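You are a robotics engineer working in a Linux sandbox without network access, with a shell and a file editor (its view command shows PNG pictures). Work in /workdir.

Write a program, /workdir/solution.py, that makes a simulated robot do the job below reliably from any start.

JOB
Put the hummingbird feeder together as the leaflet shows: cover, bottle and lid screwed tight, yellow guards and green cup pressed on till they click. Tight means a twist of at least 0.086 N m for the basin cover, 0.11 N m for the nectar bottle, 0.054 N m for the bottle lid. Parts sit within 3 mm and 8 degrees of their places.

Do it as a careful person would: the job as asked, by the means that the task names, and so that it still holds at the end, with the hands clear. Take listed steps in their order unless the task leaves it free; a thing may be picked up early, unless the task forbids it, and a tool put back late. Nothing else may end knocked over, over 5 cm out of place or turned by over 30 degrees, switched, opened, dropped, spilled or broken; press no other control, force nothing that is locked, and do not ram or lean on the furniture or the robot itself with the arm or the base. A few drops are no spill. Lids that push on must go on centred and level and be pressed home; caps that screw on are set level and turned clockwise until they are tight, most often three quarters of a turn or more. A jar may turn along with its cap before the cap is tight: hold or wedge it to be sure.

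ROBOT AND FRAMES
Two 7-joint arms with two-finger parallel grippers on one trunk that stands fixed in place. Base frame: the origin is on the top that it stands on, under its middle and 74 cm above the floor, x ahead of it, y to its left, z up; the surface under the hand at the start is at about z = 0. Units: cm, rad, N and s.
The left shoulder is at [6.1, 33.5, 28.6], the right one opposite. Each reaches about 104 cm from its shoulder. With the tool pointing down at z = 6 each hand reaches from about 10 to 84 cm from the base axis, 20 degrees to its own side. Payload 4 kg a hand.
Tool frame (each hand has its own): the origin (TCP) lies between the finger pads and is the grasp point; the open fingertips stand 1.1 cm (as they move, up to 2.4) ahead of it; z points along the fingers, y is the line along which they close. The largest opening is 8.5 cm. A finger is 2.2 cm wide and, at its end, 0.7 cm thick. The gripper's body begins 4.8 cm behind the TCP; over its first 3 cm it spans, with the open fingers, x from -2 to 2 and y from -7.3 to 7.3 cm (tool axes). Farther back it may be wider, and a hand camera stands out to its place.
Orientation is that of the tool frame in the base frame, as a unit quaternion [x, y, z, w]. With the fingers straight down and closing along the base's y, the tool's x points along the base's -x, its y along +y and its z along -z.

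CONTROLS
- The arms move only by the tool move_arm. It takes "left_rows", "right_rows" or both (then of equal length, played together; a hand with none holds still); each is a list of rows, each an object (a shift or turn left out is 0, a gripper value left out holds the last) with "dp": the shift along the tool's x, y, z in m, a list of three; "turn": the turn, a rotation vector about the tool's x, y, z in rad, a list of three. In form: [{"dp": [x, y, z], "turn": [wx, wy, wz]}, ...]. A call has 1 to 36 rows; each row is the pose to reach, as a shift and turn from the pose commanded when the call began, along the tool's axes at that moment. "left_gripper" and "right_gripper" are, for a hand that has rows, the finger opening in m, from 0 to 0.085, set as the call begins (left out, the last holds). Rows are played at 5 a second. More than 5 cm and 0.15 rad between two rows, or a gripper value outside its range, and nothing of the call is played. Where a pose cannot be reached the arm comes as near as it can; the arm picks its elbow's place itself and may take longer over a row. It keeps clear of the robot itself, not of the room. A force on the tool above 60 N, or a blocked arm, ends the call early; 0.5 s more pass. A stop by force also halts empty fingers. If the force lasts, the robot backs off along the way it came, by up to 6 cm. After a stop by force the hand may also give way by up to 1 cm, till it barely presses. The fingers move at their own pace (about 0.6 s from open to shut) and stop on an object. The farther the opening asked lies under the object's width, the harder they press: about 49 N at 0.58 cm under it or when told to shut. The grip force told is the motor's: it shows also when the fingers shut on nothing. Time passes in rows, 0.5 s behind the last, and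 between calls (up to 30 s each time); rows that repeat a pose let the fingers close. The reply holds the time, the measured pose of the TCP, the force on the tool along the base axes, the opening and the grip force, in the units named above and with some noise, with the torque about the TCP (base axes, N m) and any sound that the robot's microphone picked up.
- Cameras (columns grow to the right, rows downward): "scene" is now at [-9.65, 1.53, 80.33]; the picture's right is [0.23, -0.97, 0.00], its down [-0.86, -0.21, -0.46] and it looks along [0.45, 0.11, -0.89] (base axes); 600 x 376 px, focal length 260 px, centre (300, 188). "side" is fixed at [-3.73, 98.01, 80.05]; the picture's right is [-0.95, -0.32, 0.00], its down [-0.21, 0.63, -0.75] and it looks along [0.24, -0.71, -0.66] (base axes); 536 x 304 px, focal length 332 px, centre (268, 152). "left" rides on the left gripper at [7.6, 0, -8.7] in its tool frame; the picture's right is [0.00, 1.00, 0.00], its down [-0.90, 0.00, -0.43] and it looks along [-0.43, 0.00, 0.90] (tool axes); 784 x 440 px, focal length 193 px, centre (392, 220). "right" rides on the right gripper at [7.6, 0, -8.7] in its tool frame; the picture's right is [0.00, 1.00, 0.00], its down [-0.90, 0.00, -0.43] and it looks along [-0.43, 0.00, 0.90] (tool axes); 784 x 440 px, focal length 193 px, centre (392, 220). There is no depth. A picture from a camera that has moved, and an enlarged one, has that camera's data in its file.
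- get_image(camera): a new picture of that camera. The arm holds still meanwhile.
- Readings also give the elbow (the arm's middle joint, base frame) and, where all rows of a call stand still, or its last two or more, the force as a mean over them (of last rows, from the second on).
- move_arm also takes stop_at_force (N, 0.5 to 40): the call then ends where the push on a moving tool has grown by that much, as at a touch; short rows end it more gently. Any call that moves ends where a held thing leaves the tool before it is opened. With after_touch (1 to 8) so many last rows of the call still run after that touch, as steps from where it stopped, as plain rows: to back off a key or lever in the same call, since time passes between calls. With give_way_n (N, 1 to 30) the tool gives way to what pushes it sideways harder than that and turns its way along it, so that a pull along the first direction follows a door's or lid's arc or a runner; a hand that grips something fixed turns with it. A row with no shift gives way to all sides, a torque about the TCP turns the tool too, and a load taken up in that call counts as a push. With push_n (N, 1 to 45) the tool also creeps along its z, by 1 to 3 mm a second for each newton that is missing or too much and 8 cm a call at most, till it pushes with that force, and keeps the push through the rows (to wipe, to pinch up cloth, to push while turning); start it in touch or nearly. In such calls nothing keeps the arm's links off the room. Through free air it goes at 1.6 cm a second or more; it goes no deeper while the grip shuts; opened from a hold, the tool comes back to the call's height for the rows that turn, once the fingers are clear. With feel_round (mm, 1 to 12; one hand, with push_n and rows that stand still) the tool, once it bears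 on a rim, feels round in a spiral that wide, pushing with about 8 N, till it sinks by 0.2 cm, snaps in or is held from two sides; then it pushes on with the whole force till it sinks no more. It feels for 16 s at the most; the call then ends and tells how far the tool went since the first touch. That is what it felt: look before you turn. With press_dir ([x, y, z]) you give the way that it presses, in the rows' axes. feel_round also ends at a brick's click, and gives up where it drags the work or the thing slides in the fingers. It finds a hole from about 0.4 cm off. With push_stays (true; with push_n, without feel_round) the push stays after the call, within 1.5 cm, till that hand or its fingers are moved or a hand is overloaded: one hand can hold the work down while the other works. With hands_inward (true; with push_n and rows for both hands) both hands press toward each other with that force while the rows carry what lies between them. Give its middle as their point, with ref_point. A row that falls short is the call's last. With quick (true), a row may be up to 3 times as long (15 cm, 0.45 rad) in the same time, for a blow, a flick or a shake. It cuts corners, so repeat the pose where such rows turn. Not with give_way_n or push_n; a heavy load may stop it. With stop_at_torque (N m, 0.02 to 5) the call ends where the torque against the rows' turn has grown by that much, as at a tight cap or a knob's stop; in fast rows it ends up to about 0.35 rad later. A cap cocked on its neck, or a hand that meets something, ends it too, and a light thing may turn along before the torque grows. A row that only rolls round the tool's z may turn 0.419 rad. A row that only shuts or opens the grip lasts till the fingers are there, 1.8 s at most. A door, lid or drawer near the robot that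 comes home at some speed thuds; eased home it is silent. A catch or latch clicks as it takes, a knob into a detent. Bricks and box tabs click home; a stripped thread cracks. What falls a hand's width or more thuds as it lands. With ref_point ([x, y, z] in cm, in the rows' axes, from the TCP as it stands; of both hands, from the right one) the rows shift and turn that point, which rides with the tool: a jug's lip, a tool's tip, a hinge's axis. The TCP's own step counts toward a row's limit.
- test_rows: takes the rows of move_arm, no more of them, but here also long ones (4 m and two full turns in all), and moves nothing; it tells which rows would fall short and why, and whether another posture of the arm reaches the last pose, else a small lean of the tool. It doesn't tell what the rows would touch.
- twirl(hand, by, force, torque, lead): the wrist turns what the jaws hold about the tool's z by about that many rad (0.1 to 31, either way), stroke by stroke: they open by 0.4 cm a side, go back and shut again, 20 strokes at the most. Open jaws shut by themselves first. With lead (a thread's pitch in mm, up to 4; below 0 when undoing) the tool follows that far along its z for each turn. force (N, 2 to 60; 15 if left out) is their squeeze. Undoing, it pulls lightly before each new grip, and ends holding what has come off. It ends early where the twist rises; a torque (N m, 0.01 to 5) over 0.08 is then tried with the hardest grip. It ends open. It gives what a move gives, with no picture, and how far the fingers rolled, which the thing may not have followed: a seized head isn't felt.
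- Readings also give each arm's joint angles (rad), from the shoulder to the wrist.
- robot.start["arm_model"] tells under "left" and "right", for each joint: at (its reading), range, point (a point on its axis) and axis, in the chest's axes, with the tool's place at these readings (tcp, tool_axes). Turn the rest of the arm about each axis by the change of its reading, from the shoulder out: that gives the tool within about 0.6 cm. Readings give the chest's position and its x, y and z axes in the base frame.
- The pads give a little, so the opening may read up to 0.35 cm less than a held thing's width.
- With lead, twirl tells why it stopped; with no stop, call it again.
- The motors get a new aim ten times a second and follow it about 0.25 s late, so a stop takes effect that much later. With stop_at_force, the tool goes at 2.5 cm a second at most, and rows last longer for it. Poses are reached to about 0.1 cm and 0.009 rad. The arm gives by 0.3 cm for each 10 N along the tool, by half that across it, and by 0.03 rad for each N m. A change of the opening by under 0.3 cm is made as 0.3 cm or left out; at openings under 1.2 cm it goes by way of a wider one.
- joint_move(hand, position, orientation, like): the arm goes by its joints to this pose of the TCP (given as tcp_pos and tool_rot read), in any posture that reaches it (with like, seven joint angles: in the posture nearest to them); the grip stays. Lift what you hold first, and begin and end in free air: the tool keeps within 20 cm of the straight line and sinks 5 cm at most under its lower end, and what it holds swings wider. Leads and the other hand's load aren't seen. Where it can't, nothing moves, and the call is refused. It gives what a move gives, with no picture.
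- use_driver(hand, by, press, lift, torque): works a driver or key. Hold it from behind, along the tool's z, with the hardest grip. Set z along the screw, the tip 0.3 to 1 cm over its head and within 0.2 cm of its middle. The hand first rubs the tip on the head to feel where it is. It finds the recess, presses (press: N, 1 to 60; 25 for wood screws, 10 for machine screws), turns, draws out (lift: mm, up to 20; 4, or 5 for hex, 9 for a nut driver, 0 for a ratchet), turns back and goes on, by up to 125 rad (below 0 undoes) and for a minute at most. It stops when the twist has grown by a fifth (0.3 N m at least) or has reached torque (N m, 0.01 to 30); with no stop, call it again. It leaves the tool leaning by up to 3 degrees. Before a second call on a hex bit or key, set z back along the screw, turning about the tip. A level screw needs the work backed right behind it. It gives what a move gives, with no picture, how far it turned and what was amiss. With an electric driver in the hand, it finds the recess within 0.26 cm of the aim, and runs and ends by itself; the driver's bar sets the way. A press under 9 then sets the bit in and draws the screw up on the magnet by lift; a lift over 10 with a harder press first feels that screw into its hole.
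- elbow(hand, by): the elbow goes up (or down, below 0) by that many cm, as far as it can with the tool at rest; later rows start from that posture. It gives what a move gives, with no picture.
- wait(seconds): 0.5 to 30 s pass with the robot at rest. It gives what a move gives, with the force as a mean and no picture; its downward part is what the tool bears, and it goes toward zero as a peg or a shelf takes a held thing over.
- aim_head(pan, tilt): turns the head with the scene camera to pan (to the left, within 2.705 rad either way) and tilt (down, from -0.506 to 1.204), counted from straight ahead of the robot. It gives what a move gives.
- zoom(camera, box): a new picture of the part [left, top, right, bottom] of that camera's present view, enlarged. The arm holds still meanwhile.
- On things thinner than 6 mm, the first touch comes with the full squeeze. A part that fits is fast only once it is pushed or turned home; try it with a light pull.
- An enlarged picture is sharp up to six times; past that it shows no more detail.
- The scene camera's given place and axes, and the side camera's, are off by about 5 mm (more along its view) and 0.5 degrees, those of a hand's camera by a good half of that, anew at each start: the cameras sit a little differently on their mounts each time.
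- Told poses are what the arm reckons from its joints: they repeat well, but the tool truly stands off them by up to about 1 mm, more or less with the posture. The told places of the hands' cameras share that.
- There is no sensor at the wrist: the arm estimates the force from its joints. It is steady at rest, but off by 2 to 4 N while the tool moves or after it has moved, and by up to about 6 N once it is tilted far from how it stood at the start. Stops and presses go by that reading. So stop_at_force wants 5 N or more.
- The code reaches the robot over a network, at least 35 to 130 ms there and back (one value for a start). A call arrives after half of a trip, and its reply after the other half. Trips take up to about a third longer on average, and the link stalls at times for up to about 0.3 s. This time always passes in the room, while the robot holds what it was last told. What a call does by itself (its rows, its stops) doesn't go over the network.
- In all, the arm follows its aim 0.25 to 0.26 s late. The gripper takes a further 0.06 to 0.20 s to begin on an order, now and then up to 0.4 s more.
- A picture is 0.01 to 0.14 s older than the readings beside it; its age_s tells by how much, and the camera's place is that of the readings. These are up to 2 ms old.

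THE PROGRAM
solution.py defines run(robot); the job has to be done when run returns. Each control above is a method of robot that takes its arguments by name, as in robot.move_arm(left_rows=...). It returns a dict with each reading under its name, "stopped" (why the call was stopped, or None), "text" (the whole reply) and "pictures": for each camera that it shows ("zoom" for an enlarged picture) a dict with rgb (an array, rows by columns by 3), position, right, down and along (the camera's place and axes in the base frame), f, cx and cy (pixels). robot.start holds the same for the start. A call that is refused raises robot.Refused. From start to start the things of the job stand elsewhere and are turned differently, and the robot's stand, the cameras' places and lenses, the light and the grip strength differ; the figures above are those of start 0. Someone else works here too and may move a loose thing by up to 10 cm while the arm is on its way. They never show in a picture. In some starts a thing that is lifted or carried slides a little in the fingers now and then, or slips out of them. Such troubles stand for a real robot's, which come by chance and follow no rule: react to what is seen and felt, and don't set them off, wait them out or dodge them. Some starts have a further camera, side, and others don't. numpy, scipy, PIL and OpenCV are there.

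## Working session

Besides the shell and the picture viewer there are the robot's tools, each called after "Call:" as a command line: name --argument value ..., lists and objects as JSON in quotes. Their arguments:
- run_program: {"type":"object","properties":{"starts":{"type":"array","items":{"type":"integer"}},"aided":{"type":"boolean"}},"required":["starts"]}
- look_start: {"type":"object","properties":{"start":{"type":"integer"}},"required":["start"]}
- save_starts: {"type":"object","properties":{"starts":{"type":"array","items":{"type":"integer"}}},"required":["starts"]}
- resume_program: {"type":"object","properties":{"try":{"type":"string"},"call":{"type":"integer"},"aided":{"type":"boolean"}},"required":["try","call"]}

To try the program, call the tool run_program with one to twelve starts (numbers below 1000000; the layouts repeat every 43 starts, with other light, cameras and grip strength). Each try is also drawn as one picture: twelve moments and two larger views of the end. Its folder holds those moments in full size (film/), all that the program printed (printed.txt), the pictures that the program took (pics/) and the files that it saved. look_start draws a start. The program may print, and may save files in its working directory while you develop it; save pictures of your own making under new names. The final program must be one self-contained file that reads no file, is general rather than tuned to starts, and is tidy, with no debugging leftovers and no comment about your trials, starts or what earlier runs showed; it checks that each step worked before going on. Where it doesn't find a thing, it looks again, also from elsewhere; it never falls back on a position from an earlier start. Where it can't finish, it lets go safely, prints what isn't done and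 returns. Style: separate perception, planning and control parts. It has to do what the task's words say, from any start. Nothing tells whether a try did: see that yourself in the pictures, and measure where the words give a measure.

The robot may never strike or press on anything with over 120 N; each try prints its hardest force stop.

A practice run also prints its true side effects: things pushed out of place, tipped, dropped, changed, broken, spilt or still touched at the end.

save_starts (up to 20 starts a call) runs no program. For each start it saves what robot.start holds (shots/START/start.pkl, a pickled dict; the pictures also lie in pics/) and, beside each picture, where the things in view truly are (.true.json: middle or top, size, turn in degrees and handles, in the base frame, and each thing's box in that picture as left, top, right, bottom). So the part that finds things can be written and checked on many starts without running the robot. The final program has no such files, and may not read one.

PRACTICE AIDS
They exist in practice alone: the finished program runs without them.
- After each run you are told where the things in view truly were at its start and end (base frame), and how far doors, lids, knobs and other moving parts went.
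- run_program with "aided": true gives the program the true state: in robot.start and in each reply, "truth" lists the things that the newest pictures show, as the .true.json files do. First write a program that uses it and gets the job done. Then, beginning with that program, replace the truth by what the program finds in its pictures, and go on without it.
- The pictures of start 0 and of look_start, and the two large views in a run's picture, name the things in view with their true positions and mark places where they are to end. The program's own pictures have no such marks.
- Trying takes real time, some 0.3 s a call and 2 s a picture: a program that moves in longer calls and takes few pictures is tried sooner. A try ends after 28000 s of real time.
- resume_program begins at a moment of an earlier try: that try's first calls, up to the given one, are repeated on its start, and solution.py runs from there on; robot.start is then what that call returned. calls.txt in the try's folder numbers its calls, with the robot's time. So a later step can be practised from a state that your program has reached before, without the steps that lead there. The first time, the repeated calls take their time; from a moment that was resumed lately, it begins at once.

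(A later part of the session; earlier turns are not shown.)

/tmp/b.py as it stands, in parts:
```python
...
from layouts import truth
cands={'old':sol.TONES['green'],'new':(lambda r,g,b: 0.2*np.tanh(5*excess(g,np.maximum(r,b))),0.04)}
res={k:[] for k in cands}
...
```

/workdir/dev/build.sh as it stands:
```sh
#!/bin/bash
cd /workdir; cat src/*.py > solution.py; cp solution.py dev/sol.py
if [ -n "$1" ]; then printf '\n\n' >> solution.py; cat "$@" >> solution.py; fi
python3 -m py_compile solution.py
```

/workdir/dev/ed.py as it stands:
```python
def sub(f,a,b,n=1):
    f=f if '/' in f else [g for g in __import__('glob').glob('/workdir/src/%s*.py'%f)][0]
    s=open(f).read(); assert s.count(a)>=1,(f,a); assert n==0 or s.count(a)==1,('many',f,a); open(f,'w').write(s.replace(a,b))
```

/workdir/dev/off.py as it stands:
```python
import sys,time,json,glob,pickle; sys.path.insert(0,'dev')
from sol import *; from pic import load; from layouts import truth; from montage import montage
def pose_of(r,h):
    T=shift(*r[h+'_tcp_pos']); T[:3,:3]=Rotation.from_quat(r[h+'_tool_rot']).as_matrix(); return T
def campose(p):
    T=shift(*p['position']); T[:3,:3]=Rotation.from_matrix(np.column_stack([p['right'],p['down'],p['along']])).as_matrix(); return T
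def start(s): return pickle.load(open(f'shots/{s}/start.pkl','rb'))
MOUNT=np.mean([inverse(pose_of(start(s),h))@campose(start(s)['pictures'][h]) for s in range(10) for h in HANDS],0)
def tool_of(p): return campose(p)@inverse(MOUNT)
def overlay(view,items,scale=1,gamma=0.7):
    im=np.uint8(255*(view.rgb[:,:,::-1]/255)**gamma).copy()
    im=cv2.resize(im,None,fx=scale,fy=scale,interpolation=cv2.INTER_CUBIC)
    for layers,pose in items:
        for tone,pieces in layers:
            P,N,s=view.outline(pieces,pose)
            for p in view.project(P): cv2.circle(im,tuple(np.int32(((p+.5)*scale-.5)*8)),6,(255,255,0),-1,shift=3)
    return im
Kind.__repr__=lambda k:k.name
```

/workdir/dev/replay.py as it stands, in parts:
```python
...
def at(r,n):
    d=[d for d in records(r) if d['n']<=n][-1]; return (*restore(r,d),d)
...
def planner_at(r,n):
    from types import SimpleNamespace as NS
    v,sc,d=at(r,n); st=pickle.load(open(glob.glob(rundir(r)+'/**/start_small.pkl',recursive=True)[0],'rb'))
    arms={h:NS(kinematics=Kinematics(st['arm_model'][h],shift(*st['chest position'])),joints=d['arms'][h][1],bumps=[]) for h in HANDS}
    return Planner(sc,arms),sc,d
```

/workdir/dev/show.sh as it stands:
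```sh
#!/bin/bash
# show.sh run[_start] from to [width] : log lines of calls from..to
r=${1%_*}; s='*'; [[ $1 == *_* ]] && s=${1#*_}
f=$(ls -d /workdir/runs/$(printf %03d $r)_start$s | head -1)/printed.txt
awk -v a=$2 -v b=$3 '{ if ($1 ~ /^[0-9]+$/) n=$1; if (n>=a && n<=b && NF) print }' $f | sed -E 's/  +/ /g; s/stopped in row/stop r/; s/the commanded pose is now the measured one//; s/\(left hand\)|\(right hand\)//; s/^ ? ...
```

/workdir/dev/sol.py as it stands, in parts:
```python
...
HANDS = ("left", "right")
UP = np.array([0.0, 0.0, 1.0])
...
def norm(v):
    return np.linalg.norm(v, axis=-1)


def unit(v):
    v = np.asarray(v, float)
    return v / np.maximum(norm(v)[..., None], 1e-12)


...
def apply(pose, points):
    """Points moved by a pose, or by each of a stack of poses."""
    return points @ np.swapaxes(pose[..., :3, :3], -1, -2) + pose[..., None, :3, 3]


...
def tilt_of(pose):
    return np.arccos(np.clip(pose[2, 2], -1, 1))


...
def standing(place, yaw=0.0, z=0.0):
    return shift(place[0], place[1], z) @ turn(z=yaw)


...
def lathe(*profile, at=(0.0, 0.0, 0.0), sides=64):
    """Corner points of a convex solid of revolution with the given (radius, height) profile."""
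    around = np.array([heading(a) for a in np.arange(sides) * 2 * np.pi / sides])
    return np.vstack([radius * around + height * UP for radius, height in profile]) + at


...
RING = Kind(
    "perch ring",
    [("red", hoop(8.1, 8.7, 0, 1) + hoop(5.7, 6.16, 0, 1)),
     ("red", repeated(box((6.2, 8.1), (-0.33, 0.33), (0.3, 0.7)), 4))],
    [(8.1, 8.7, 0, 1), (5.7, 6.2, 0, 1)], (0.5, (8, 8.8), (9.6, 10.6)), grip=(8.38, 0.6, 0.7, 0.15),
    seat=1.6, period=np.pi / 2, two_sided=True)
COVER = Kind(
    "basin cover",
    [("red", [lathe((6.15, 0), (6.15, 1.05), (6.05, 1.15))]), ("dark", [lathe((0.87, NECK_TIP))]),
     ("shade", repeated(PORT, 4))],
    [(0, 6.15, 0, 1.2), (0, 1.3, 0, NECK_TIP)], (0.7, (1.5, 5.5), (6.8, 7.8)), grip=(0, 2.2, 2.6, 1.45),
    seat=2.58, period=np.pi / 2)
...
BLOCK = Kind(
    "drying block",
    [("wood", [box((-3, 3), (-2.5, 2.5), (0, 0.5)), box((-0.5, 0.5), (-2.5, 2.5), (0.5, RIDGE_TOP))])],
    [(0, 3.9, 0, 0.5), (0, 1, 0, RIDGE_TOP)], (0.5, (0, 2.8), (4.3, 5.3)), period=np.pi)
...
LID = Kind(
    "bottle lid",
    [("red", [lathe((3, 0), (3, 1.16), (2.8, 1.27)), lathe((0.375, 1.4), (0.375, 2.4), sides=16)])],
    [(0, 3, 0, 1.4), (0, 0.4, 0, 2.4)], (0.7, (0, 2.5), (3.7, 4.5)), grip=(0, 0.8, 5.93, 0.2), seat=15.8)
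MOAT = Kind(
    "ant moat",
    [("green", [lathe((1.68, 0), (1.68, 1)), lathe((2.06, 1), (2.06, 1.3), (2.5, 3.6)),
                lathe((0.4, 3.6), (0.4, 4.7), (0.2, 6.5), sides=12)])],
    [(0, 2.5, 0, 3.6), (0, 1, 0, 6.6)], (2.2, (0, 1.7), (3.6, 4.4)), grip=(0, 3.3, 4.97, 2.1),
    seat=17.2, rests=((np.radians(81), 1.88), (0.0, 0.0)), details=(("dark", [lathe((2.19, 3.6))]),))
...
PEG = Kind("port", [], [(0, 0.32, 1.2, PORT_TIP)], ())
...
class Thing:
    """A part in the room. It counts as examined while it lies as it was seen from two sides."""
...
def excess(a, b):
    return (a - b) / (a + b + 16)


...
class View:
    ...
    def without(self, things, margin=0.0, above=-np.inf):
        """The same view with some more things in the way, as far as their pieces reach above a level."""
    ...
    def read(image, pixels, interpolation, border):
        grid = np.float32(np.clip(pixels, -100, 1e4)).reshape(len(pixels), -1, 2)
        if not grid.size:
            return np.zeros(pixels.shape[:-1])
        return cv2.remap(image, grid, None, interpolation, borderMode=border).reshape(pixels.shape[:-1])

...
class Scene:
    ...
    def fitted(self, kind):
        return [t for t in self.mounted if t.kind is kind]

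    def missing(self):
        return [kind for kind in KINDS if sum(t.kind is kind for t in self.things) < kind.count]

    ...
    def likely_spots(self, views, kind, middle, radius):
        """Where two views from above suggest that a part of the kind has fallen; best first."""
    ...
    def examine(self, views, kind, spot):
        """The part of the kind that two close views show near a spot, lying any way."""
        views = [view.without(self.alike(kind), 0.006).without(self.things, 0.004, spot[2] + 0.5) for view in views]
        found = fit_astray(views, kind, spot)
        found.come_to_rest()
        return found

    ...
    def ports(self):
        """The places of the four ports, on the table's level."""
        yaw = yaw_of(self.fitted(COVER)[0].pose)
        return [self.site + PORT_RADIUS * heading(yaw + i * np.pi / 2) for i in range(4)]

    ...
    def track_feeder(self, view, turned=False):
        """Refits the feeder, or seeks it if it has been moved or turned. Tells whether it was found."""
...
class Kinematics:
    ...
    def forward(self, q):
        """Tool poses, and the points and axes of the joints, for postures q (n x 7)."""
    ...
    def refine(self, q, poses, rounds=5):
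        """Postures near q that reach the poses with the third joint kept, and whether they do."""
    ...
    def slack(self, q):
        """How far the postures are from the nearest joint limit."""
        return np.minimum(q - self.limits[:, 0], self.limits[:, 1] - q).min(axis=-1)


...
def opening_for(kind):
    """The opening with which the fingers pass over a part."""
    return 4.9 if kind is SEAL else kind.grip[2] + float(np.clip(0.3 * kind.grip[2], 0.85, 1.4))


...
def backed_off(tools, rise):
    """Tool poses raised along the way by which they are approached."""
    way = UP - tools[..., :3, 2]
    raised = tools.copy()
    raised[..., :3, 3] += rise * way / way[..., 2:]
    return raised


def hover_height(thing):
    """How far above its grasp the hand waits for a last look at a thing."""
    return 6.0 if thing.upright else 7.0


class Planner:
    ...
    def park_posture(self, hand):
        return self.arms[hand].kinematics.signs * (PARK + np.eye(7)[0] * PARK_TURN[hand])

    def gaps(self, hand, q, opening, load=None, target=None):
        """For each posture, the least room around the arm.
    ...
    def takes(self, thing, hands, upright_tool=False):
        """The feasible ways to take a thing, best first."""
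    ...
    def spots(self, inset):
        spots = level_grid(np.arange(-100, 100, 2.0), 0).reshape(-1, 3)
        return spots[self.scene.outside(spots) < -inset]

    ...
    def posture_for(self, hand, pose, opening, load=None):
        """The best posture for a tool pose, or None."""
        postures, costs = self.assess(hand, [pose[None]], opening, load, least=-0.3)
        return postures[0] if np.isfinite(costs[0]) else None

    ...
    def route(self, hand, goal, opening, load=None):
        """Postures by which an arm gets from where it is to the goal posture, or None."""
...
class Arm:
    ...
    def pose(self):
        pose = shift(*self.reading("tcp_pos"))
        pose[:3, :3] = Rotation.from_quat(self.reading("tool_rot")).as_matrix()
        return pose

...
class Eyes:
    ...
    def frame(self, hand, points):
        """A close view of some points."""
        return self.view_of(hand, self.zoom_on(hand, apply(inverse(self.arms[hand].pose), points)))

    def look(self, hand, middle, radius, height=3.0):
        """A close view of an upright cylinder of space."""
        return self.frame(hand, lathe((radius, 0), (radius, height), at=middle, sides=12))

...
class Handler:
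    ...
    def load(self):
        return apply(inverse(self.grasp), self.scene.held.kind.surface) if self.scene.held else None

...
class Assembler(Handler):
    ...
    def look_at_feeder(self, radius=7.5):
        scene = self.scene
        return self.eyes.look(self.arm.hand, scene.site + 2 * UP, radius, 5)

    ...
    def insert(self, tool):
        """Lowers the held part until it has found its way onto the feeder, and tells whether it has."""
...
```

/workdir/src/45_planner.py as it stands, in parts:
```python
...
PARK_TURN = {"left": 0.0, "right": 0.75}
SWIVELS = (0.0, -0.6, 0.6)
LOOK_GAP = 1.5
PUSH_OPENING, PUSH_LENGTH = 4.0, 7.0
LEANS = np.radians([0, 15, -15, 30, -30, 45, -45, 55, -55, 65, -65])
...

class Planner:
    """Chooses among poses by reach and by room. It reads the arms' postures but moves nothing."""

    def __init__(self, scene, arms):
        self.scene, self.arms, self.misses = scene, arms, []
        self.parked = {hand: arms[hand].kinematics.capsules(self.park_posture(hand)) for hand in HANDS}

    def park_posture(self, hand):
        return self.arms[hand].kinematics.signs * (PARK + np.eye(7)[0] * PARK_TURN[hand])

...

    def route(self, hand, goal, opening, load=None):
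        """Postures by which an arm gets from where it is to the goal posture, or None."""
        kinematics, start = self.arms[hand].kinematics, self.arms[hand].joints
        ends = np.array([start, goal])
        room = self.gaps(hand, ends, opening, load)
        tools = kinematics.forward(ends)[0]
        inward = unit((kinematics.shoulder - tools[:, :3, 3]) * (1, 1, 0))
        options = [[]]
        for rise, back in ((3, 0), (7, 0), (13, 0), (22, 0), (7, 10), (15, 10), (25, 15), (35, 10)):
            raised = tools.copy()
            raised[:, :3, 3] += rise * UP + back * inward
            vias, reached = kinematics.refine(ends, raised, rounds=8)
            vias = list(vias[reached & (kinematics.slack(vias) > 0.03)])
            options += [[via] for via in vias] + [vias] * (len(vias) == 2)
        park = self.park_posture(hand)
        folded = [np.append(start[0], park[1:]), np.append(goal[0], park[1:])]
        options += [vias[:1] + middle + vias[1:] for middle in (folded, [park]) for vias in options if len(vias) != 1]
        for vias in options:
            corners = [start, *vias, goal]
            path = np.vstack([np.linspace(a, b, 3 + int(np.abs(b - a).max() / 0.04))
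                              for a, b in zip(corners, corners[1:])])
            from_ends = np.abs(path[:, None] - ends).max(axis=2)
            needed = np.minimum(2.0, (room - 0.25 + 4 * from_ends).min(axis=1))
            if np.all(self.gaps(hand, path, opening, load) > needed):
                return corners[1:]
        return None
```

```bash
cd /workdir && python3 - <<'EOF'
import sys; sys.path.insert(0,'/workdir/dev')
from ed import sub
sub('30', """    "green": (lambda r, g, b: excess(2 * g, b + np.maximum(0.75 * r, b)), 0.07),""", """    "green": (lambda r, g, b: np.tanh(5 * excess(g, np.maximum(r, b))), 0.2),""")
EOF
dev/build.sh dev/log.py; cat src/40_kin.py; dev/show.sh 61_12 268 305 150 | awk '!s[$0]++' | grep -v '^ ' | head -70; echo ----;  dev/show.sh 61_14 335 362 150 | awk '!s[$0]++' | grep -v '^ ' | tail -32
```

```text
# ======================================================================================
# Planning: arm kinematics
# ======================================================================================

LINK_RADIUS = 5.0


def spin(axis, angles):
    """Rotation matrices about one axis for a vector of angles."""
    k = np.cross(np.eye(3), axis)
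    return np.eye(3) + np.sin(angles)[:, None, None] * k + (1 - np.cos(angles))[:, None, None] * (k @ k)


class Kinematics:
    """Forward and inverse kinematics of one arm, for many postures at once."""

    def __init__(self, model, chest):
        self.limits = np.array(model["range"])
        self.axes, self.points = np.zeros((7, 3)), np.zeros((7, 3))
        undo = chest
        for i, reading in enumerate(model["at"]):
            self.axes[i] = unit(undo[:3, :3] @ model["axis"][i])
            self.points[i] = apply(undo, np.array([model["point"][i]]))[0]
            undo = shift(*self.points[i]) @ turn(*(-reading * self.axes[i])) @ shift(*-self.points[i]) @ undo
        tool = shift(*model["tcp"])
        tool[:3, :3] = Rotation.from_matrix(np.transpose(model["tool_axes"])).as_matrix()
        self.tool = undo @ tool
        self.signs = np.sign(self.axes.sum(axis=1))
        self.shoulder = np.append(self.points[0, :2], self.points[1, 2])
        self.upper, self.fore, self.hand = np.diff([*self.points[[1, 3, 5], 2], self.tool[2, 3]])

    def forward(self, q):
        """Tool poses, and the points and axes of the joints, for postures q (n x 7)."""
        q = np.atleast_2d(q)
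        rot, move = np.tile(np.eye(3), (len(q), 1, 1)), np.zeros((len(q), 3))
        points, axes = [], []
        for i in range(7):
            points.append(rot @ self.points[i] + move)
            axes.append(rot @ self.axes[i])
            rot = rot @ spin(self.axes[i], q[:, i])
            move = points[-1] - rot @ self.points[i]
        carried = np.tile(np.eye(4), (len(q), 1, 1))
        carried[:, :3, :3], carried[:, :3, 3] = rot, move
        return carried @ self.tool, np.stack(points, 1), np.stack(axes, 1)

    def seed(self, poses, swivel):
        """Closed-form postures of an arm without link offsets; swivel is the third joint."""
        y, z = np.eye(3)[1:]
        wrist = poses[:, :3, 3] - self.hand * poses[:, :3, 2] - self.shoulder
        cosine = (norm(wrist) ** 2 - self.upper ** 2 - self.fore ** 2) / (2 * self.upper * self.fore)
        q4 = np.arccos(np.clip(cosine, -0.95, 0.985))
        q3 = np.broadcast_to(swivel, q4.shape)
        out = self.fore * np.sin(q4)
        side = np.clip(out * np.sin(q3) / np.maximum(norm(wrist[:, :2]), 1e-6), -1, 1)
        q1 = azimuth(wrist) - np.arcsin(side)
        q2 = (np.arctan2(norm(wrist[:, :2]) * np.sqrt(1 - side ** 2), wrist[:, 2])
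              - np.arctan2(out * np.cos(q3), self.upper + self.fore * np.cos(q4)))
        forearm = spin(z, q1) @ spin(y, q2) @ spin(z, q3) @ spin(y, q4)
        rest = np.swapaxes(forearm, 1, 2) @ poses[:, :3, :3] @ self.tool[:3, :3].T
        q5 = azimuth(rest[:, :, 2])
        bend = np.where(np.abs(q5) > 0.6 * np.pi, -1, 1)
        q5 = np.where(bend < 0, wrap(q5 + np.pi), q5)
        q6 = bend * np.arccos(np.clip(rest[:, 2, 2], -1, 1))
        q7 = azimuth((np.swapaxes(spin(z, q5) @ spin(y, q6), 1, 2) @ rest)[:, :, 0])
        return wrap(np.stack([q1, q2, q3, q4, q5, q6, q7], 1) * self.signs)

    def refine(self, q, poses, rounds=5):
        """Postures near q that reach the poses with the third joint kept, and whether they do."""
        q = np.array(q, float)
        for left in range(rounds, -1, -1):
            tools, points, axes = self.forward(q)
            slew = rotation_vector(poses[:, :3, :3] @ np.swapaxes(tools[:, :3, :3], 1, 2))
            error = np.hstack([poses[:, :3, 3] - tools[:, :3, 3], 30 * slew])
            if not left:
                return q, norm(error) < 0.15
            jac = np.concatenate([np.cross(axes, tools[:, None, :3, 3] - points), 30 * axes], 2)
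            jac[:, 2] = 0
            step = jac @ np.linalg.solve(np.swapaxes(jac, 1, 2) @ jac + 0.3 * np.eye(6), error[..., None])
            q += np.clip(step[..., 0], -0.3, 0.3)

    def capsules(self, q):
        """(End, end, radius) of the arm's base, upper arm, forearm, wrist and hand."""
        tool, joints, _ = self.forward(q)
        palm = tool[0, :3, 3] - 8 * tool[0, :3, 2]
        chain = [self.shoulder * (1, 1, 0), self.shoulder, joints[0, 3], joints[0, 5], palm]
        return [(a, b, LINK_RADIUS) for a, b in zip(chain, chain[1:])] + [(palm, palm, 10.0)]

    def roll_room(self, q, way):
        """How far the last joint can roll the tool about its z, forward (1) or back (-1)."""
        way = way * self.signs[6] * np.sign(self.tool[2, 2])
        return self.limits[6, 1] - 0.2 - way * np.asarray(q)[..., 6]

    def slack(self, q):
        """How far the postures are from the nearest joint limit."""
        return np.minimum(q - self.limits[:, 0], self.limits[:, 1] - q).min(axis=-1)


268 . l 1r [23.26,-27.17,11.8] F [0.4,-0.4,-3.0] Tz -0.04 w 2.39 g 0.0 
269 . l 3r {gripper: 0.0} [23.24,-27.17,11.89] F [-0.5,0.3,-3.7] Tz -0.05 w 0.0 g 38.1 
270 . l 2r [23.25,-27.16,9.13] F [-1.6,0.7,-0.7] Tz 0.03 w 0.0 g 38.4 
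271 . l 4r {saf: 6} [23.22,-27.17,8.52] F [-0.6,-0.2,1.1] Tz 0.16 w 0.0 g 37.7 
272 . l 5r {push_n: 12} [23.22,-27.26,8.48] F [-1.7,4.2,12.1] Tz 0.14 w 0.0 g 37.7 
273 . l 5r {push_n: 18} [23.24,-27.31,8.44] F [-2.8,5.1,18.6] Tz 0.15 w 0.0 g 37.8 
274 . l 5r {push_n: 24} [23.22,-27.38,8.32] F [-2.8,7.8,24.1] Tz 0.15 w 0.0 g 37.6 heard: snap
275 . l 3r {push_n: 3} [23.25,-27.28,8.37] F [-0.6,-0.7,3.5] Tz 0.15 w 0.0 g 38.0 
276 . l 5r [23.18,-27.06,11.71] F [-2.1,0.6,-0.9] Tz -0.06 w 0.0 g 38.6 
277 . l 3r {gripper: 0.0233} [23.18,-27.07,11.71] F [-2.1,0.5,-0.9] Tz -0.07 w 2.28 g 0.0 
278 < track_feeder True cover [ 27.67 -27.36] z2.58 y-1 t0.0 s1.80 TRUE [27.7,-27.3] y-1.0 t0 z[2.6,5.5] best 0.83 
278 > empty_hand
278 > mount bee guard
278 > fetch guard [2.49 6.96] z0.00 y0 t0.0 s0.90 TRUE [27.7,-22.9] y-156.0 t0 z[4.6,6.0]
278 < next_move Move(right c10.3 lean65 goal [-16. 12. 0.]) 
279 . l J [42.67,32.94,76.11] F [-0.7,0.8,-0.2] Tz -0.24 w 2.28 g 0.1 
280 . r 2r {gripper: 0.0233} [32.72,-7.89,76.09] F [-0.5,1.7,-0.6] Tz -0.09 w 2.28 g 0.1 
281 . r J [6.54,10.97,8.08] F [1.3,-0.9,-2.8] Tz -0.34 w 2.28 g 0.0 
281 > confirm guard [2.49 6.96] z0.00 y0 t0.0 s0.90 TRUE [27.7,-22.9] y-156.0 t0 z[4.6,6.0]
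282 < update 
282 < lies_as_thought True 
282 < next_move Move(right c5.5 lean55 goal [-16. 12. 0.]) (1.1s cpu)
282 > close_on guard [2.64 7.04] z0.00 y0 t0.0 s0.90 TRUE [2.7,7.0] y-143.0 t0 z[0.0,1.4] P([1.05 1.05 2.38] y-135)
283 . r 2r [5.93,10.3,8.38] F [0.7,-0.3,-2.4] Tz -0.15 w 2.28 g 0.0 
284 . r 10r {saf: 12} [4.26,8.66,3.95] F [1.4,0.6,-1.7] Tz -0.2 w 2.28 g 0.1 
285 . r 5r {saf: 10} [3.64,8.11,2.43] F [1.2,-0.3,-1.3] Tz -0.23 w 2.28 g 0.1 
286 . r 6r {gripper: 0.0108} [3.63,8.12,2.42] F [1.2,-0.2,-1.2] Tz -0.23 w 1.48 g 18.6 
287 . r 6r [5.9,10.28,8.44] F [0.8,-0.1,-2.4] Tz -0.17 w 1.48 g 18.8 
287 > set_down P([-16. 12. 0.] y150)
287 !! TROUBLE set_down the right arm has no clear way
287 > empty_hand
287 > set_down P([-16. 12. 0.] y-30)
288 . r J [-12.03,13.05,7.42] F [1.8,0.7,-1.9] Tz -0.08 w 1.48 g 19.1 
289 < fit_held guard [-13.42 12.68] z4.95 y-30 t0.1 s0.94 TRUE [-13.4,12.7] y-174.0 t0 z[5.0,6.4] in tool [-1.2 -0. 2.59] was [-1.14 -0. 2.59] rot [0.
289 < fit_held guard [-13.46 12.67] z4.83 y-30 t0.1 s0.94 TRUE [-13.4,12.7] y-174.0 t0 z[5.0,6.4] in tool [-1.27 -0. 2.7 ] was [-1.14 -0. 2.59] rot [ 
289 < update [] missing [] 
290 . r 2r [-14.7,12.32,6.24] F [2.3,0.4,-1.4] Tz -0.18 w 1.48 g 18.2 
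291 . r 10r {saf: 8.0} [-14.56,12.41,2.44] F [1.3,0.2,0.9] Tz -0.11 w 1.48 g 18.6 
292 . r 2r {gripper: 0.0233} [-14.56,12.42,2.37] F [1.3,0.9,0.1] Tz -0.06 w 2.32 g 0.0 
293 . r 7r [-11.01,13.38,9.32] F [1.2,0.6,-4.0] Tz -0.17 w 2.32 g 0.1 
293 > confirm guard [-16. 12.] z0.00 y-30 t0.0 s0.90 TRUE [-15.9,12.0] y-174.0 t0 z[0.0,1.4]
294 < update 
294 < lies_as_thought True 
294 > mount bee guard
294 > fetch guard [-15.97 12.05] z0.00 y-30 t0.0 s0.90 TRUE [-15.9,12.0] y-174.0 t0 z[0.0,1.4]
294 < next_move Move(left c1.7 lean0 goal None) 
295 . r J [-10.99,13.4,31.32] F [1.4,0.7,-3.2] Tz -0.18 w 2.32 g 0.0 
296 . r J [32.72,-7.95,76.1] F [-1.0,1.7,-1.8] Tz -0.07 w 2.32 g 0.1 
297 . l J [-5.11,22.41,33.73] F [-0.2,-0.2,-0.3] Tz 0.01 w 2.28 g 0.0 
298 . l J [-15.94,12.05,8.66] F [-1.3,0.4,0.1] Tz 0.1 w 2.28 g 0.0 
298 > confirm guard [-15.97 12.05] z0.00 y-30 t0.0 s0.90 TRUE [-15.9,12.0] y-174.0 t0 z[0.0,1.4]
299 < update 
299 < lies_as_thought True 
299 < next_move Move(left c0.9 lean0 goal None) 
299 > close_on guard [-15.99 12.03] z0.00 y-30 t0.0 s0.90 TRUE [-15.9,12.0] y-174.0 t0 z[0.0,1.4] P([0. 0. 2.69] y-75)
300 . l 1r [-15.97,12.04,8.69] F [-1.5,0.3,0.1] Tz 0.1 w 2.28 g 0.0 
301 . l 9r {saf: 12} [-16.05,11.96,4.33] F [-0.9,0.1,1.3] Tz 0.18 w 2.28 g 0.1 
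302 . l 5r {saf: 10} [-16.0,12.09,2.67] F [-1.0,-1.4,-0.7] Tz 0.07 w 2.28 g 0.2 
303 . l 6r {gripper: 0.0108} [-16.0,12.1,2.67] F [0.1,-0.5,-0.8] Tz 0.04 w 1.48 g 18.8 
304 . l 6r [-16.03,11.95,8.7] F [-1.4,0.1,-1.8] Tz 0.04 w 1.48 g 19.0 
304 > line_up
304 !! TROUBLE line_up the left arm has no clear way
304 > empty_hand
304 > set_down P([-20. 10. 0.] y60)
305 . l J [-20.04,10.0,7.68] F [-0.5,-0.5,1.0] Tz 0.17 w 1.48 g 19.4 
----
347 < update 
347 < next_move Move(left c2.5 lean120 goal [ 20.25 -16. 2.6 ]) (2.4s cpu)
347 > close_on bottle [ 7.89 -20.23] z2.60 y150 t90.0 s0.63 TRUE [8.0,-20.3] y-30.0 t90 z[-0.6,5.9] P([-0.15 -0. 6.21] y-180)
348 . l 1r [8.81,-18.57,9.79] F [0.7,-0.3,0.2] Tz -0.03 w 6.49 g 0.0 
349 . l 12r {saf: 12} [8.14,-19.89,4.35] F [1.3,0.2,1.4] Tz -0.07 w 6.49 g 0.1 
350 . l 5r {saf: 10} [7.87,-20.16,2.7] F [0.9,-0.3,2.8] Tz -0.19 w 6.49 g 0.0 
351 . l 6r {gripper: 0.0422} [7.92,-20.16,2.7] F [1.7,-0.9,2.4] Tz -0.16 w 4.99 g 49.3 
352 . l 7r [8.96,-18.57,9.75] F [1.0,-0.6,0.3] Tz -0.11 w 4.99 g 49.4 
352 > set_down P([ 20.25 -16. 2.6 ] y90)
353 . l J [8.39,-8.58,16.7] F [0.2,0.0,0.9] Tz -0.06 w 4.99 g 48.9 
354 . l J [15.37,-15.94,7.65] F [0.3,-0.8,-0.1] Tz 0.01 w 4.99 g 48.8 
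355 < fit_held bottle [ 15.37 -15.97] z7.42 y170 t89.1 s1.00 TRUE [15.3,-15.9] y-89.0 t90 z[4.3,10.7] in tool [-5.5 -0.06 -2.96] was [-5.4 -0.07 -3.01
355 < fit_held bottle [ 15.39 -15.96] z7.55 y155 t89.7 s1.00 TRUE [15.3,-15.9] y-89.0 t90 z[4.3,10.7] in tool [-5.46 -0.06 -3.09] was [-5.4 -0.07 -3.0
355 < update [] missing [] 
356 . l 1r [14.1,-15.98,6.63] F [0.7,0.8,0.9] Tz -0.12 w 4.99 g 48.7 
357 . l 11r {saf: 8.0} [13.95,-15.97,2.71] F [0.4,0.6,5.0] Tz -0.2 w 4.99 g 48.6 
358 . l 3r {gripper: 0.0652} [13.94,-15.97,2.7] F [-0.4,-0.4,1.0] Tz -0.11 w 6.49 g 0.1 
359 . l 7r [16.01,-15.99,10.5] F [-0.9,1.1,1.7] Tz -0.05 w 6.49 g 0.1 
359 > confirm bottle [ 14. -16.] z2.60 y90 t90.0 s0.63 TRUE [13.9,-16.0] y-90.0 t90 z[-0.7,5.7]
360 < update 
360 < next_move Move(right c6.7 lean35 goal [ 14. -16. 0.]) (1.2s cpu)
361 . l J [42.73,32.93,76.11] F [1.6,-0.8,0.4] Tz -0.19 w 6.49 g 0.1 
362 . r 3r {gripper: 0.0652} [32.75,-7.9,76.11] F [-2.5,-0.8,-1.8] Tz -0.03 w 6.55 g 0.1 
362 !! TROUBLE fetch the right arm has no clear way
362 > empty_hand
362 > mount nectar bottle
362 > fetch bottle [ 13.79 -16. ] z2.60 y90 t90.0 s0.63 TRUE [13.9,-16.0] y-90.0 t90 z[-0.7,5.7]
362 < next_move Move(left c5.7 lean75 goal [ 12. -16. 0.]) (1.2s cpu)
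362 !! TROUBLE fetch the left arm has no clear way
362 < next_move Move(left c8.0 lean35 goal [ 14. -16. 0.]) (1.1s cpu)
362 < next_move Move(left c7.9 lean45 goal [ 14. -16. 0.]) (1.1s cpu)
362 < next_move Move(right c6.9 lean75 goal [ 12. -16. 0.]) (1.1s cpu)
```

```bash
cd /workdir && cat > dev/t_route.py <<'EOF'
import sys,os; sys.path.insert(0,'dev')
from replay import *
def cases():
    rng=np.random.default_rng(1); out=[]
    for r,n in (('61_2',470),('61_14',319),('61_14',360),('61_12',299),('61_12',282),('61_4',396),('61_17',400),('61_10',430)):
        P,sc,d=planner_at(r,n); sc.held=None
        for h in HANDS:
            P.arms[h].joints=P.park_posture(h)
        for h in HANDS:
            Q=[P.park_posture(h)]+([d['arms'][h][1]] if h==d['hand'] else [])
            for t in sc.things:
                if t in sc.mounted or t.kind is BLOCK: continue
                M=P.takes(t,[h])
                for m in [M[i] for i in rng.permutation(min(len(M),12))[:2]]:
                    q=P.posture_for(h,backed_off(t.pose@m.grasp,hover_height(t)),opening_for(t.kind))
                    if q is not None: Q.append(q)
            for i in range(1,len(Q)):
                out.append((r,n,h,Q[i],Q[0])); out.append((r,n,h,Q[i],Q[rng.integers(len(Q))]))
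    return out
if not os.path.exists('/tmp/route.pkl'): pickle.dump(cases(),open('/tmp/route.pkl','wb'))
C=pickle.load(open('/tmp/route.pkl','rb')); last=None; fails=0; T=[]; L=[]
for r,n,h,a,b in C:
    if last!=(r,n): P,sc,d=planner_at(r,n); sc.held=None; last=(r,n)
    P.arms[h].joints=a; t0=time.time(); way=P.route(h,b,4.0); T.append(time.time()-t0)
    if way is None:
        fails+=1; print(r,n,h,a.round(2),b.round(2),P.gaps(h,np.array([a,b]),4.0).round(2),P.arms[h].kinematics.forward(np.array([a,b]))[0][:,:3,3].round().tolist())
    else: L.append(len(way))
print(len(C),'fails',fails,'time',np.percentile(T,[50,90,100]).round(2),'len',np.bincount(L))
EOF
python3 dev/t_route.py | cut -c1-230
```

```text
61_2 470 left [ 1.24  0.86 -0.02  0.9   0.02  1.39 -0.73] [-0.    0.05  0.    0.4   0.    1.95  0.  ] [ 4.53 27.04] [[26.0, -26.0, 19.0], [43.0, 33.0, 76.0]]
61_2 470 left [ 1.24  0.86 -0.02  0.9   0.02  1.39 -0.73] [-0.    0.05  0.    0.4   0.    1.95  0.  ] [ 4.53 27.04] [[26.0, -26.0, 19.0], [43.0, 33.0, 76.0]]
61_14 319 left [ 1.6   0.7   0.    1.57  0.    0.88 -2.98] [-0.    0.05  0.    0.4   0.    1.95  0.  ] [ 2.83 27.04] [[4.0, -18.0, 10.0], [43.0, 33.0, 76.0]]
61_12 299 left [ 1.01  0.92  0.    1.16 -0.    1.07  1.87] [2.43 0.53 0.   2.02 0.06 0.85 0.14] [3.93 4.12] [[38.0, -19.0, 8.0], [-17.0, 12.0, 9.0]]
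61_12 299 left [1.7  0.66 0.   1.66 0.   0.82 2.02] [-0.    0.05  0.    0.4   0.    1.95  0.  ] [ 2.93 27.04] [[-0.0, -15.0, 10.0], [43.0, 33.0, 76.0]]
61_12 299 left [ 1.77  0.85  0.    1.27  0.1   1.3  -1.28] [-0.    0.05  0.    0.4   0.    1.95  0.  ] [ 0.61 27.04] [[-1.0, -17.0, 10.0], [43.0, 33.0, 76.0]]
61_12 299 left [ 1.77  0.85  0.    1.27  0.1   1.3  -1.28] [ 2.33  0.39 -0.06  2.27  0.04  0.48 -0.59] [0.61 5.8 ] [[-1.0, -17.0, 10.0], [-16.0, 12.0, 9.0]]
61_12 299 left [2.49 0.52 0.   2.04 0.14 0.83 0.29] [-0.    0.05  0.    0.4   0.    1.95  0.  ] [ 5.03 27.04] [[-17.0, 12.0, 9.0], [43.0, 33.0, 76.0]]
61_12 299 left [2.49 0.52 0.   2.04 0.14 0.83 0.29] [ 1.01  0.92  0.    1.16 -0.    1.07  1.6 ] [5.03 3.93] [[-17.0, 12.0, 9.0], [38.0, -19.0, 8.0]]
61_12 299 left [2.43 0.53 0.   2.02 0.06 0.85 0.14] [-0.    0.05  0.    0.4   0.    1.95  0.  ] [ 4.12 27.04] [[-17.0, 12.0, 9.0], [43.0, 33.0, 76.0]]
61_12 299 right [ 1.14  1.06  0.    1.29 -0.2   1.77  2.61] [ 1.73  0.91  0.    1.31 -0.44  1.28  2.4 ] [2.4  2.32] [[14.0, 1.0, 10.0], [-15.0, 14.0, 9.0]]
61_12 299 right [ 2.52  0.51  0.    2.24  0.38  0.95 -0.29] [ 0.75  0.05 -0.    0.4  -0.    1.95 -0.  ] [ 3.74 12.95] [[-3.0, -15.0, 11.0], [33.0, -8.0, 76.0]]
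61_12 299 right [ 2.52  0.51  0.    2.24  0.38  0.95 -0.29] [ 1.18  0.67  0.    1.65 -0.    0.82 -1.47] [3.74 5.31] [[-3.0, -15.0, 11.0], [25.0, 12.0, 9.0]]
61_12 299 right [2.48 0.87 0.   1.85 0.29 1.4  2.92] [ 0.75  0.05 -0.    0.4  -0.    1.95 -0.  ] [ 3.57 12.95] [[-5.0, -14.0, 10.0], [33.0, -8.0, 76.0]]
61_12 299 right [2.48 0.87 0.   1.85 0.29 1.4  2.92] [ 1.14  1.06  0.    1.29 -0.2   1.77  2.61] [3.57 2.4 ] [[-5.0, -14.0, 10.0], [14.0, 1.0, 10.0]]
61_12 299 right [ 1.18  1.04  0.    0.89 -0.04  0.95  0.14] [ 2.52  0.51  0.    2.24  0.38  0.95 -0.29] [6.46 3.74] [[33.0, 36.0, 9.0], [-3.0, -15.0, 11.0]]
61_12 299 right [ 1.73  0.91  0.    1.31 -0.44  1.28  2.4 ] [ 0.75  0.05 -0.    0.4  -0.    1.95 -0.  ] [ 2.32 12.95] [[-15.0, 14.0, 9.0], [33.0, -8.0, 76.0]]
61_12 299 right [ 1.73  0.91  0.    1.31 -0.44  1.28  2.4 ] [ 1.14  0.67  0.    1.82 -0.23  1.14  2.86] [2.32 1.01] [[-15.0, 14.0, 9.0], [13.0, -2.0, 10.0]]
61_12 282 left [ 1.77  0.85  0.    1.27  0.1   1.3  -1.28] [-0.    0.05  0.    0.4   0.    1.95  0.  ] [ 0.61 27.04] [[-1.0, -17.0, 10.0], [43.0, 33.0, 76.0]]
61_12 282 left [ 1.61  0.9  -0.6   1.37  0.75  1.38  1.32] [-0.    0.05  0.    0.4   0.    1.95  0.  ] [ 2.92 27.04] [[-2.0, -16.0, 11.0], [43.0, 33.0, 76.0]]
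61_12 282 right [ 0.41  0.47  0.    2.13  0.    0.54 -2.77] [2.48 0.87 0.   1.85 0.29 1.4  2.92] [3.93 3.57] [[38.0, -19.0, 8.0], [-5.0, -14.0, 10.0]]
61_12 282 right [ 2.5   0.72  0.    2.01  0.31  1.22 -0.24] [ 0.75  0.05 -0.    0.4  -0.    1.95 -0.  ] [ 3.83 12.95] [[-4.0, -14.0, 10.0], [33.0, -8.0, 76.0]]
61_12 282 right [ 2.5   0.72  0.    2.01  0.31  1.22 -0.24] [0.41 0.47 0.   2.13 0.   0.54 0.89] [3.83 3.93] [[-4.0, -14.0, 10.0], [38.0, -19.0, 8.0]]
61_12 282 right [2.48 0.87 0.   1.85 0.29 1.4  2.92] [ 0.75  0.05 -0.    0.4  -0.    1.95 -0.  ] [ 3.57 12.95] [[-5.0, -14.0, 10.0], [33.0, -8.0, 76.0]]
61_12 282 right [2.48 0.87 0.   1.85 0.29 1.4  2.92] [ 1.07  1.4  -0.59  0.82 -0.06  1.95  2.42] [3.57 3.59] [[-5.0, -14.0, 10.0], [7.0, 11.0, 8.0]]
61_12 282 right [ 1.    0.71  0.    1.6  -0.32  0.93 -1.1 ] [ 2.5   0.72  0.    2.01  0.31  1.22 -0.24] [5.36 3.83] [[26.0, 12.0, 9.0], [-4.0, -14.0, 10.0]]
218 fails 26 time [0.03 0.07 0.3 ] len [  0 127  50  13   2]
```

```bash
cd /workdir && python3 - <<'EOF'
s=open('src/45_planner.py').read()
a=s.index("    def route(self")
s=s[:a]+'''    def route(self, hand, goal, opening, load=None):
        """Postures by which an arm gets from where it is to the goal posture, or None."""
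        kinematics, start = self.arms[hand].kinematics, self.arms[hand].joints
        ends = np.array([start, goal])
        room = self.gaps(hand, ends, opening, load)

        def advance(a, b):
            """The last posture with room enough on the straight way from a to b."""
            path = np.linspace(a, b, 3 + int(np.abs(b - a).max() / 0.04))
            needed = np.minimum(2.0, (room - 0.25 + 4 * np.abs(path[:, None] - ends).max(axis=2)).min(axis=1))
            blocked = np.flatnonzero(self.gaps(hand, path, opening, load) < needed)
            return path[max(blocked[0] - 2, 0)] if len(blocked) else b

        tools = kinematics.forward(ends)[0]
        inward = unit((kinematics.shoulder - tools[:, :3, 3]) * (1, 1, 0))
        options = [[]]
        for rise, back in ((3, 0), (7, 0), (13, 0), (22, 0), (7, 10), (15, 10), (25, 15), (35, 10)):
            raised = tools.copy()
            raised[:, :3, 3] += rise * UP + back * inward
            vias, reached = kinematics.refine(ends, raised, rounds=8)
            vias = list(vias[reached & (kinematics.slack(vias) > 0.03)])
            options += [[via] for via in vias] + [vias] * (len(vias) == 2)
        for vias in options:
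            if all(advance(a, b) is b for a, b in zip([start, *vias], [*vias, goal])):
                return [*vias, goal]
        usual = np.array([start, goal, self.park_posture(hand)])
        aims = np.random.uniform(usual.min(axis=0) - 0.6, usual.max(axis=0) + 0.6, (1500, 7))
        aims = aims[(kinematics.slack(aims) > 0.1) & (kinematics.forward(aims)[0][:, 2, 3] > 12)]
        return grow_route(start, goal, aims[:500], advance)
'''
s=s.replace('''class Planner:
''','''def grow_route(start, goal, aims, advance):
    """Grows trees of postures from both ends toward the aims until they meet. Returns the corners of that way, or None."""
    trees = [[start]], [[goal]]
    for number, aim in enumerate(aims):
        for tree in trees[::1 if number % 2 else -1]:
            branch = tree[np.argmin(norm((np.array([way[-1] for way in tree]) - aim) * JOINT_SWEEPS))]
            aim = advance(branch[-1], aim)
            tree.append(branch + [aim])
        if trees[0][-1][-1] is trees[1][-1][-1]:
            corners, ahead = [start], trees[0][-1][1:] + trees[1][-1][-2::-1]
            while ahead:
                skipped = max(i for i, via in enumerate(ahead) if not i or advance(corners[-1], via) is via)
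                corners, ahead = corners + [ahead[skipped]], ahead[skipped + 1:]
            return corners[1:]
    return None


class Planner:
''')
s=s.replace('''SWIVELS = (0.0, -0.6, 0.6)
''','''SWIVELS = (0.0, -0.6, 0.6)
JOINT_SWEEPS = np.array([1.0, 1.0, 0.6, 0.8, 0.3, 0.3, 0.15])
''')
open('src/45_planner.py','w').write(s)
EOF
dev/build.sh dev/log.py; python3 dev/t_route.py | cut -c1-230
```

```text
218 fails 0 time [0.03 0.14 1.93] len [  0 127  57  24   7   2   1]
```

```bash
cd /workdir && python3 - <<'EOF'
import sys; sys.path.insert(0,'/workdir/dev')
from ed import sub
sub('30', "np.tanh(5 * excess(g, np.maximum(r, b))), 0.2),", "np.tanh(5 * excess(g, np.maximum(r, b)).clip(-0.08)), 0.2),")
sub('35', """    def pegs(self):
        return [Thing(PEG, standing(place, z=COVER.seat)) for place in self.ports()] if self.fitted(COVER) else []
""", """    def pegs(self):
        \"\"\"What else may stand up from the feeder: its ports, and the moat while its place isn't known.\"\"\"
        pegs = [Thing(PEG, standing(place, z=COVER.seat)) for place in self.ports()] if self.fitted(COVER) else []
        if self.fitted(LID) and MOAT in self.missing():
            pegs.append(Thing(MOAT, standing(self.site, z=MOAT.seat)))
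        return pegs
""")
sub('60', """    def look_at_feeder(self, radius=7.5):
        scene = self.scene
        return self.eyes.look(self.arm.hand, scene.site + 2 * UP, radius, 5)
""", """    def look_at_feeder(self, radius=7.5, things=()):
        \"\"\"A close view of the feeder's foot and of some things on or beside it.\"\"\"
        foot = lathe((radius, 1.5), (radius, 2.6), (6, 6.5), at=self.scene.site)
        return self.eyes.frame(self.arm.hand, np.vstack([foot] + [apply(t.pose, t.kind.surface) for t in things]))
""")
sub('60', """        scene, thing, hand = self.scene, self.scene.held, self.arm.hand
        tower = scene.tower
        space = [lathe((9 if tower else 7, 1.5), (6, 6.5), at=scene.site)]
        view = self.eyes.frame(hand, np.vstack(space + [apply(t.pose, t.kind.surface) for t in tower + [thing]]))
        if not scene.track_feeder(view.without(tower + [thing], 0.01)):
            view = self.eyes.look(hand, scene.site, 22)
""", """        scene, thing, tower = self.scene, self.scene.held, self.scene.tower
        view = self.look_at_feeder(9 if tower else 7, tower + [thing])
        if not scene.track_feeder(view.without(tower + [thing], 0.01)):
            view = self.look_at_feeder(22, tower + [thing])
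""")
sub('60', "view = self.look_at_feeder(9.5 if kind is RING else 7.5)", "view = self.look_at_feeder(9.5 if kind is RING else 7.5, [thing] * (kind is MOAT))")
sub('45', "spot_costs = 0.6 * np.maximum(6 - room, 0) + np.maximum(handy, 0) + 0.02 * norm(spots - thing.middle)\n", "spot_costs = 0.6 * np.maximum(6 - room, 0) + np.maximum(handy, 0) + 0.02 * norm(spots - thing.middle)\n            spot_costs += 0.2 * np.maximum(10 - spots[:, 0], 0)\n")
EOF
dev/build.sh dev/log.py; sed -i "s/^cands={'old':sol.TONES\['green'\],/cands={'src':sol.TONES['green'],/; /'max.2lo'/d; /'clip'/d; /'max.25'/d; /'max.2s'/d" dev/t_moat.py; python3 dev/t_moat.py; sed -i "s/^cands=.*/cands={'src':sol.TONES['green']}/" /tmp/b.py; python3 /tmp/b.py; cat > /tmp/c.py <<'EOF'
import sys; sys.path.insert(0,'/workdir/dev')
from replay import *
for r,a,b,m in (('61_2',454,456,(48,-4,0)),('61_4',470,472,(40,24,0))):
    v1,sc,d=at(r,a); v2,sc,d=at(r,b); print(sc.likely_spots([v1,v2],MOAT,np.array(m,float),22)[:5].round(1))
v1,sc,d=at('61_4',474); v2,sc,d=at('61_4',476); f=sc.examine([v1,v2],MOAT,np.array([39.9,23.9,2.3])); print(f.score,f.place,tilt_of(f.pose))
f=sc.examine([v1,v2],MOAT,np.array([39.9,23.9,4.5])); print(f.score,f.place,tilt_of(f.pose))
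EOF
python3 /tmp/c.py
```

```text
181
['src', 'max.2']
held_h 9 mean [0.79 0.79] p10 [0.64 0.64] min [0.62 0.62] err [0.05 0.05] [0.08 0.08]
lying_far 45 mean [0.96 0.96] p10 [0.91 0.91] min [0.82 0.82] err [0.62 0.62] [1.12 1.12]
lying_h 83 mean [0.89 0.89] p10 [0.78 0.78] min [0.64 0.63] err [0.22 0.22] [0.63 0.63]
up_h 12 mean [0.99 0.99] p10 [0.95 0.95] min [0.92 0.92] err [0.06 0.06] [0.11 0.11]
src 134 found 0.96 mean 0.92 false>0.62 8 maxfalse [0.76 0.76 0.76 0.76 0.77]
[[49.3 -0.5  4.7]]
[[39.9 24.2  4.3]
 [22.6 36.1  7.9]
 [56.4 36.8  0.3]]
0.6470132225830769 [40.02178443 24.03963805  0.        ] 0.0
0.43823982187213634 [38.7861587  24.18685597  5.71641683] 2.699561954940286
```

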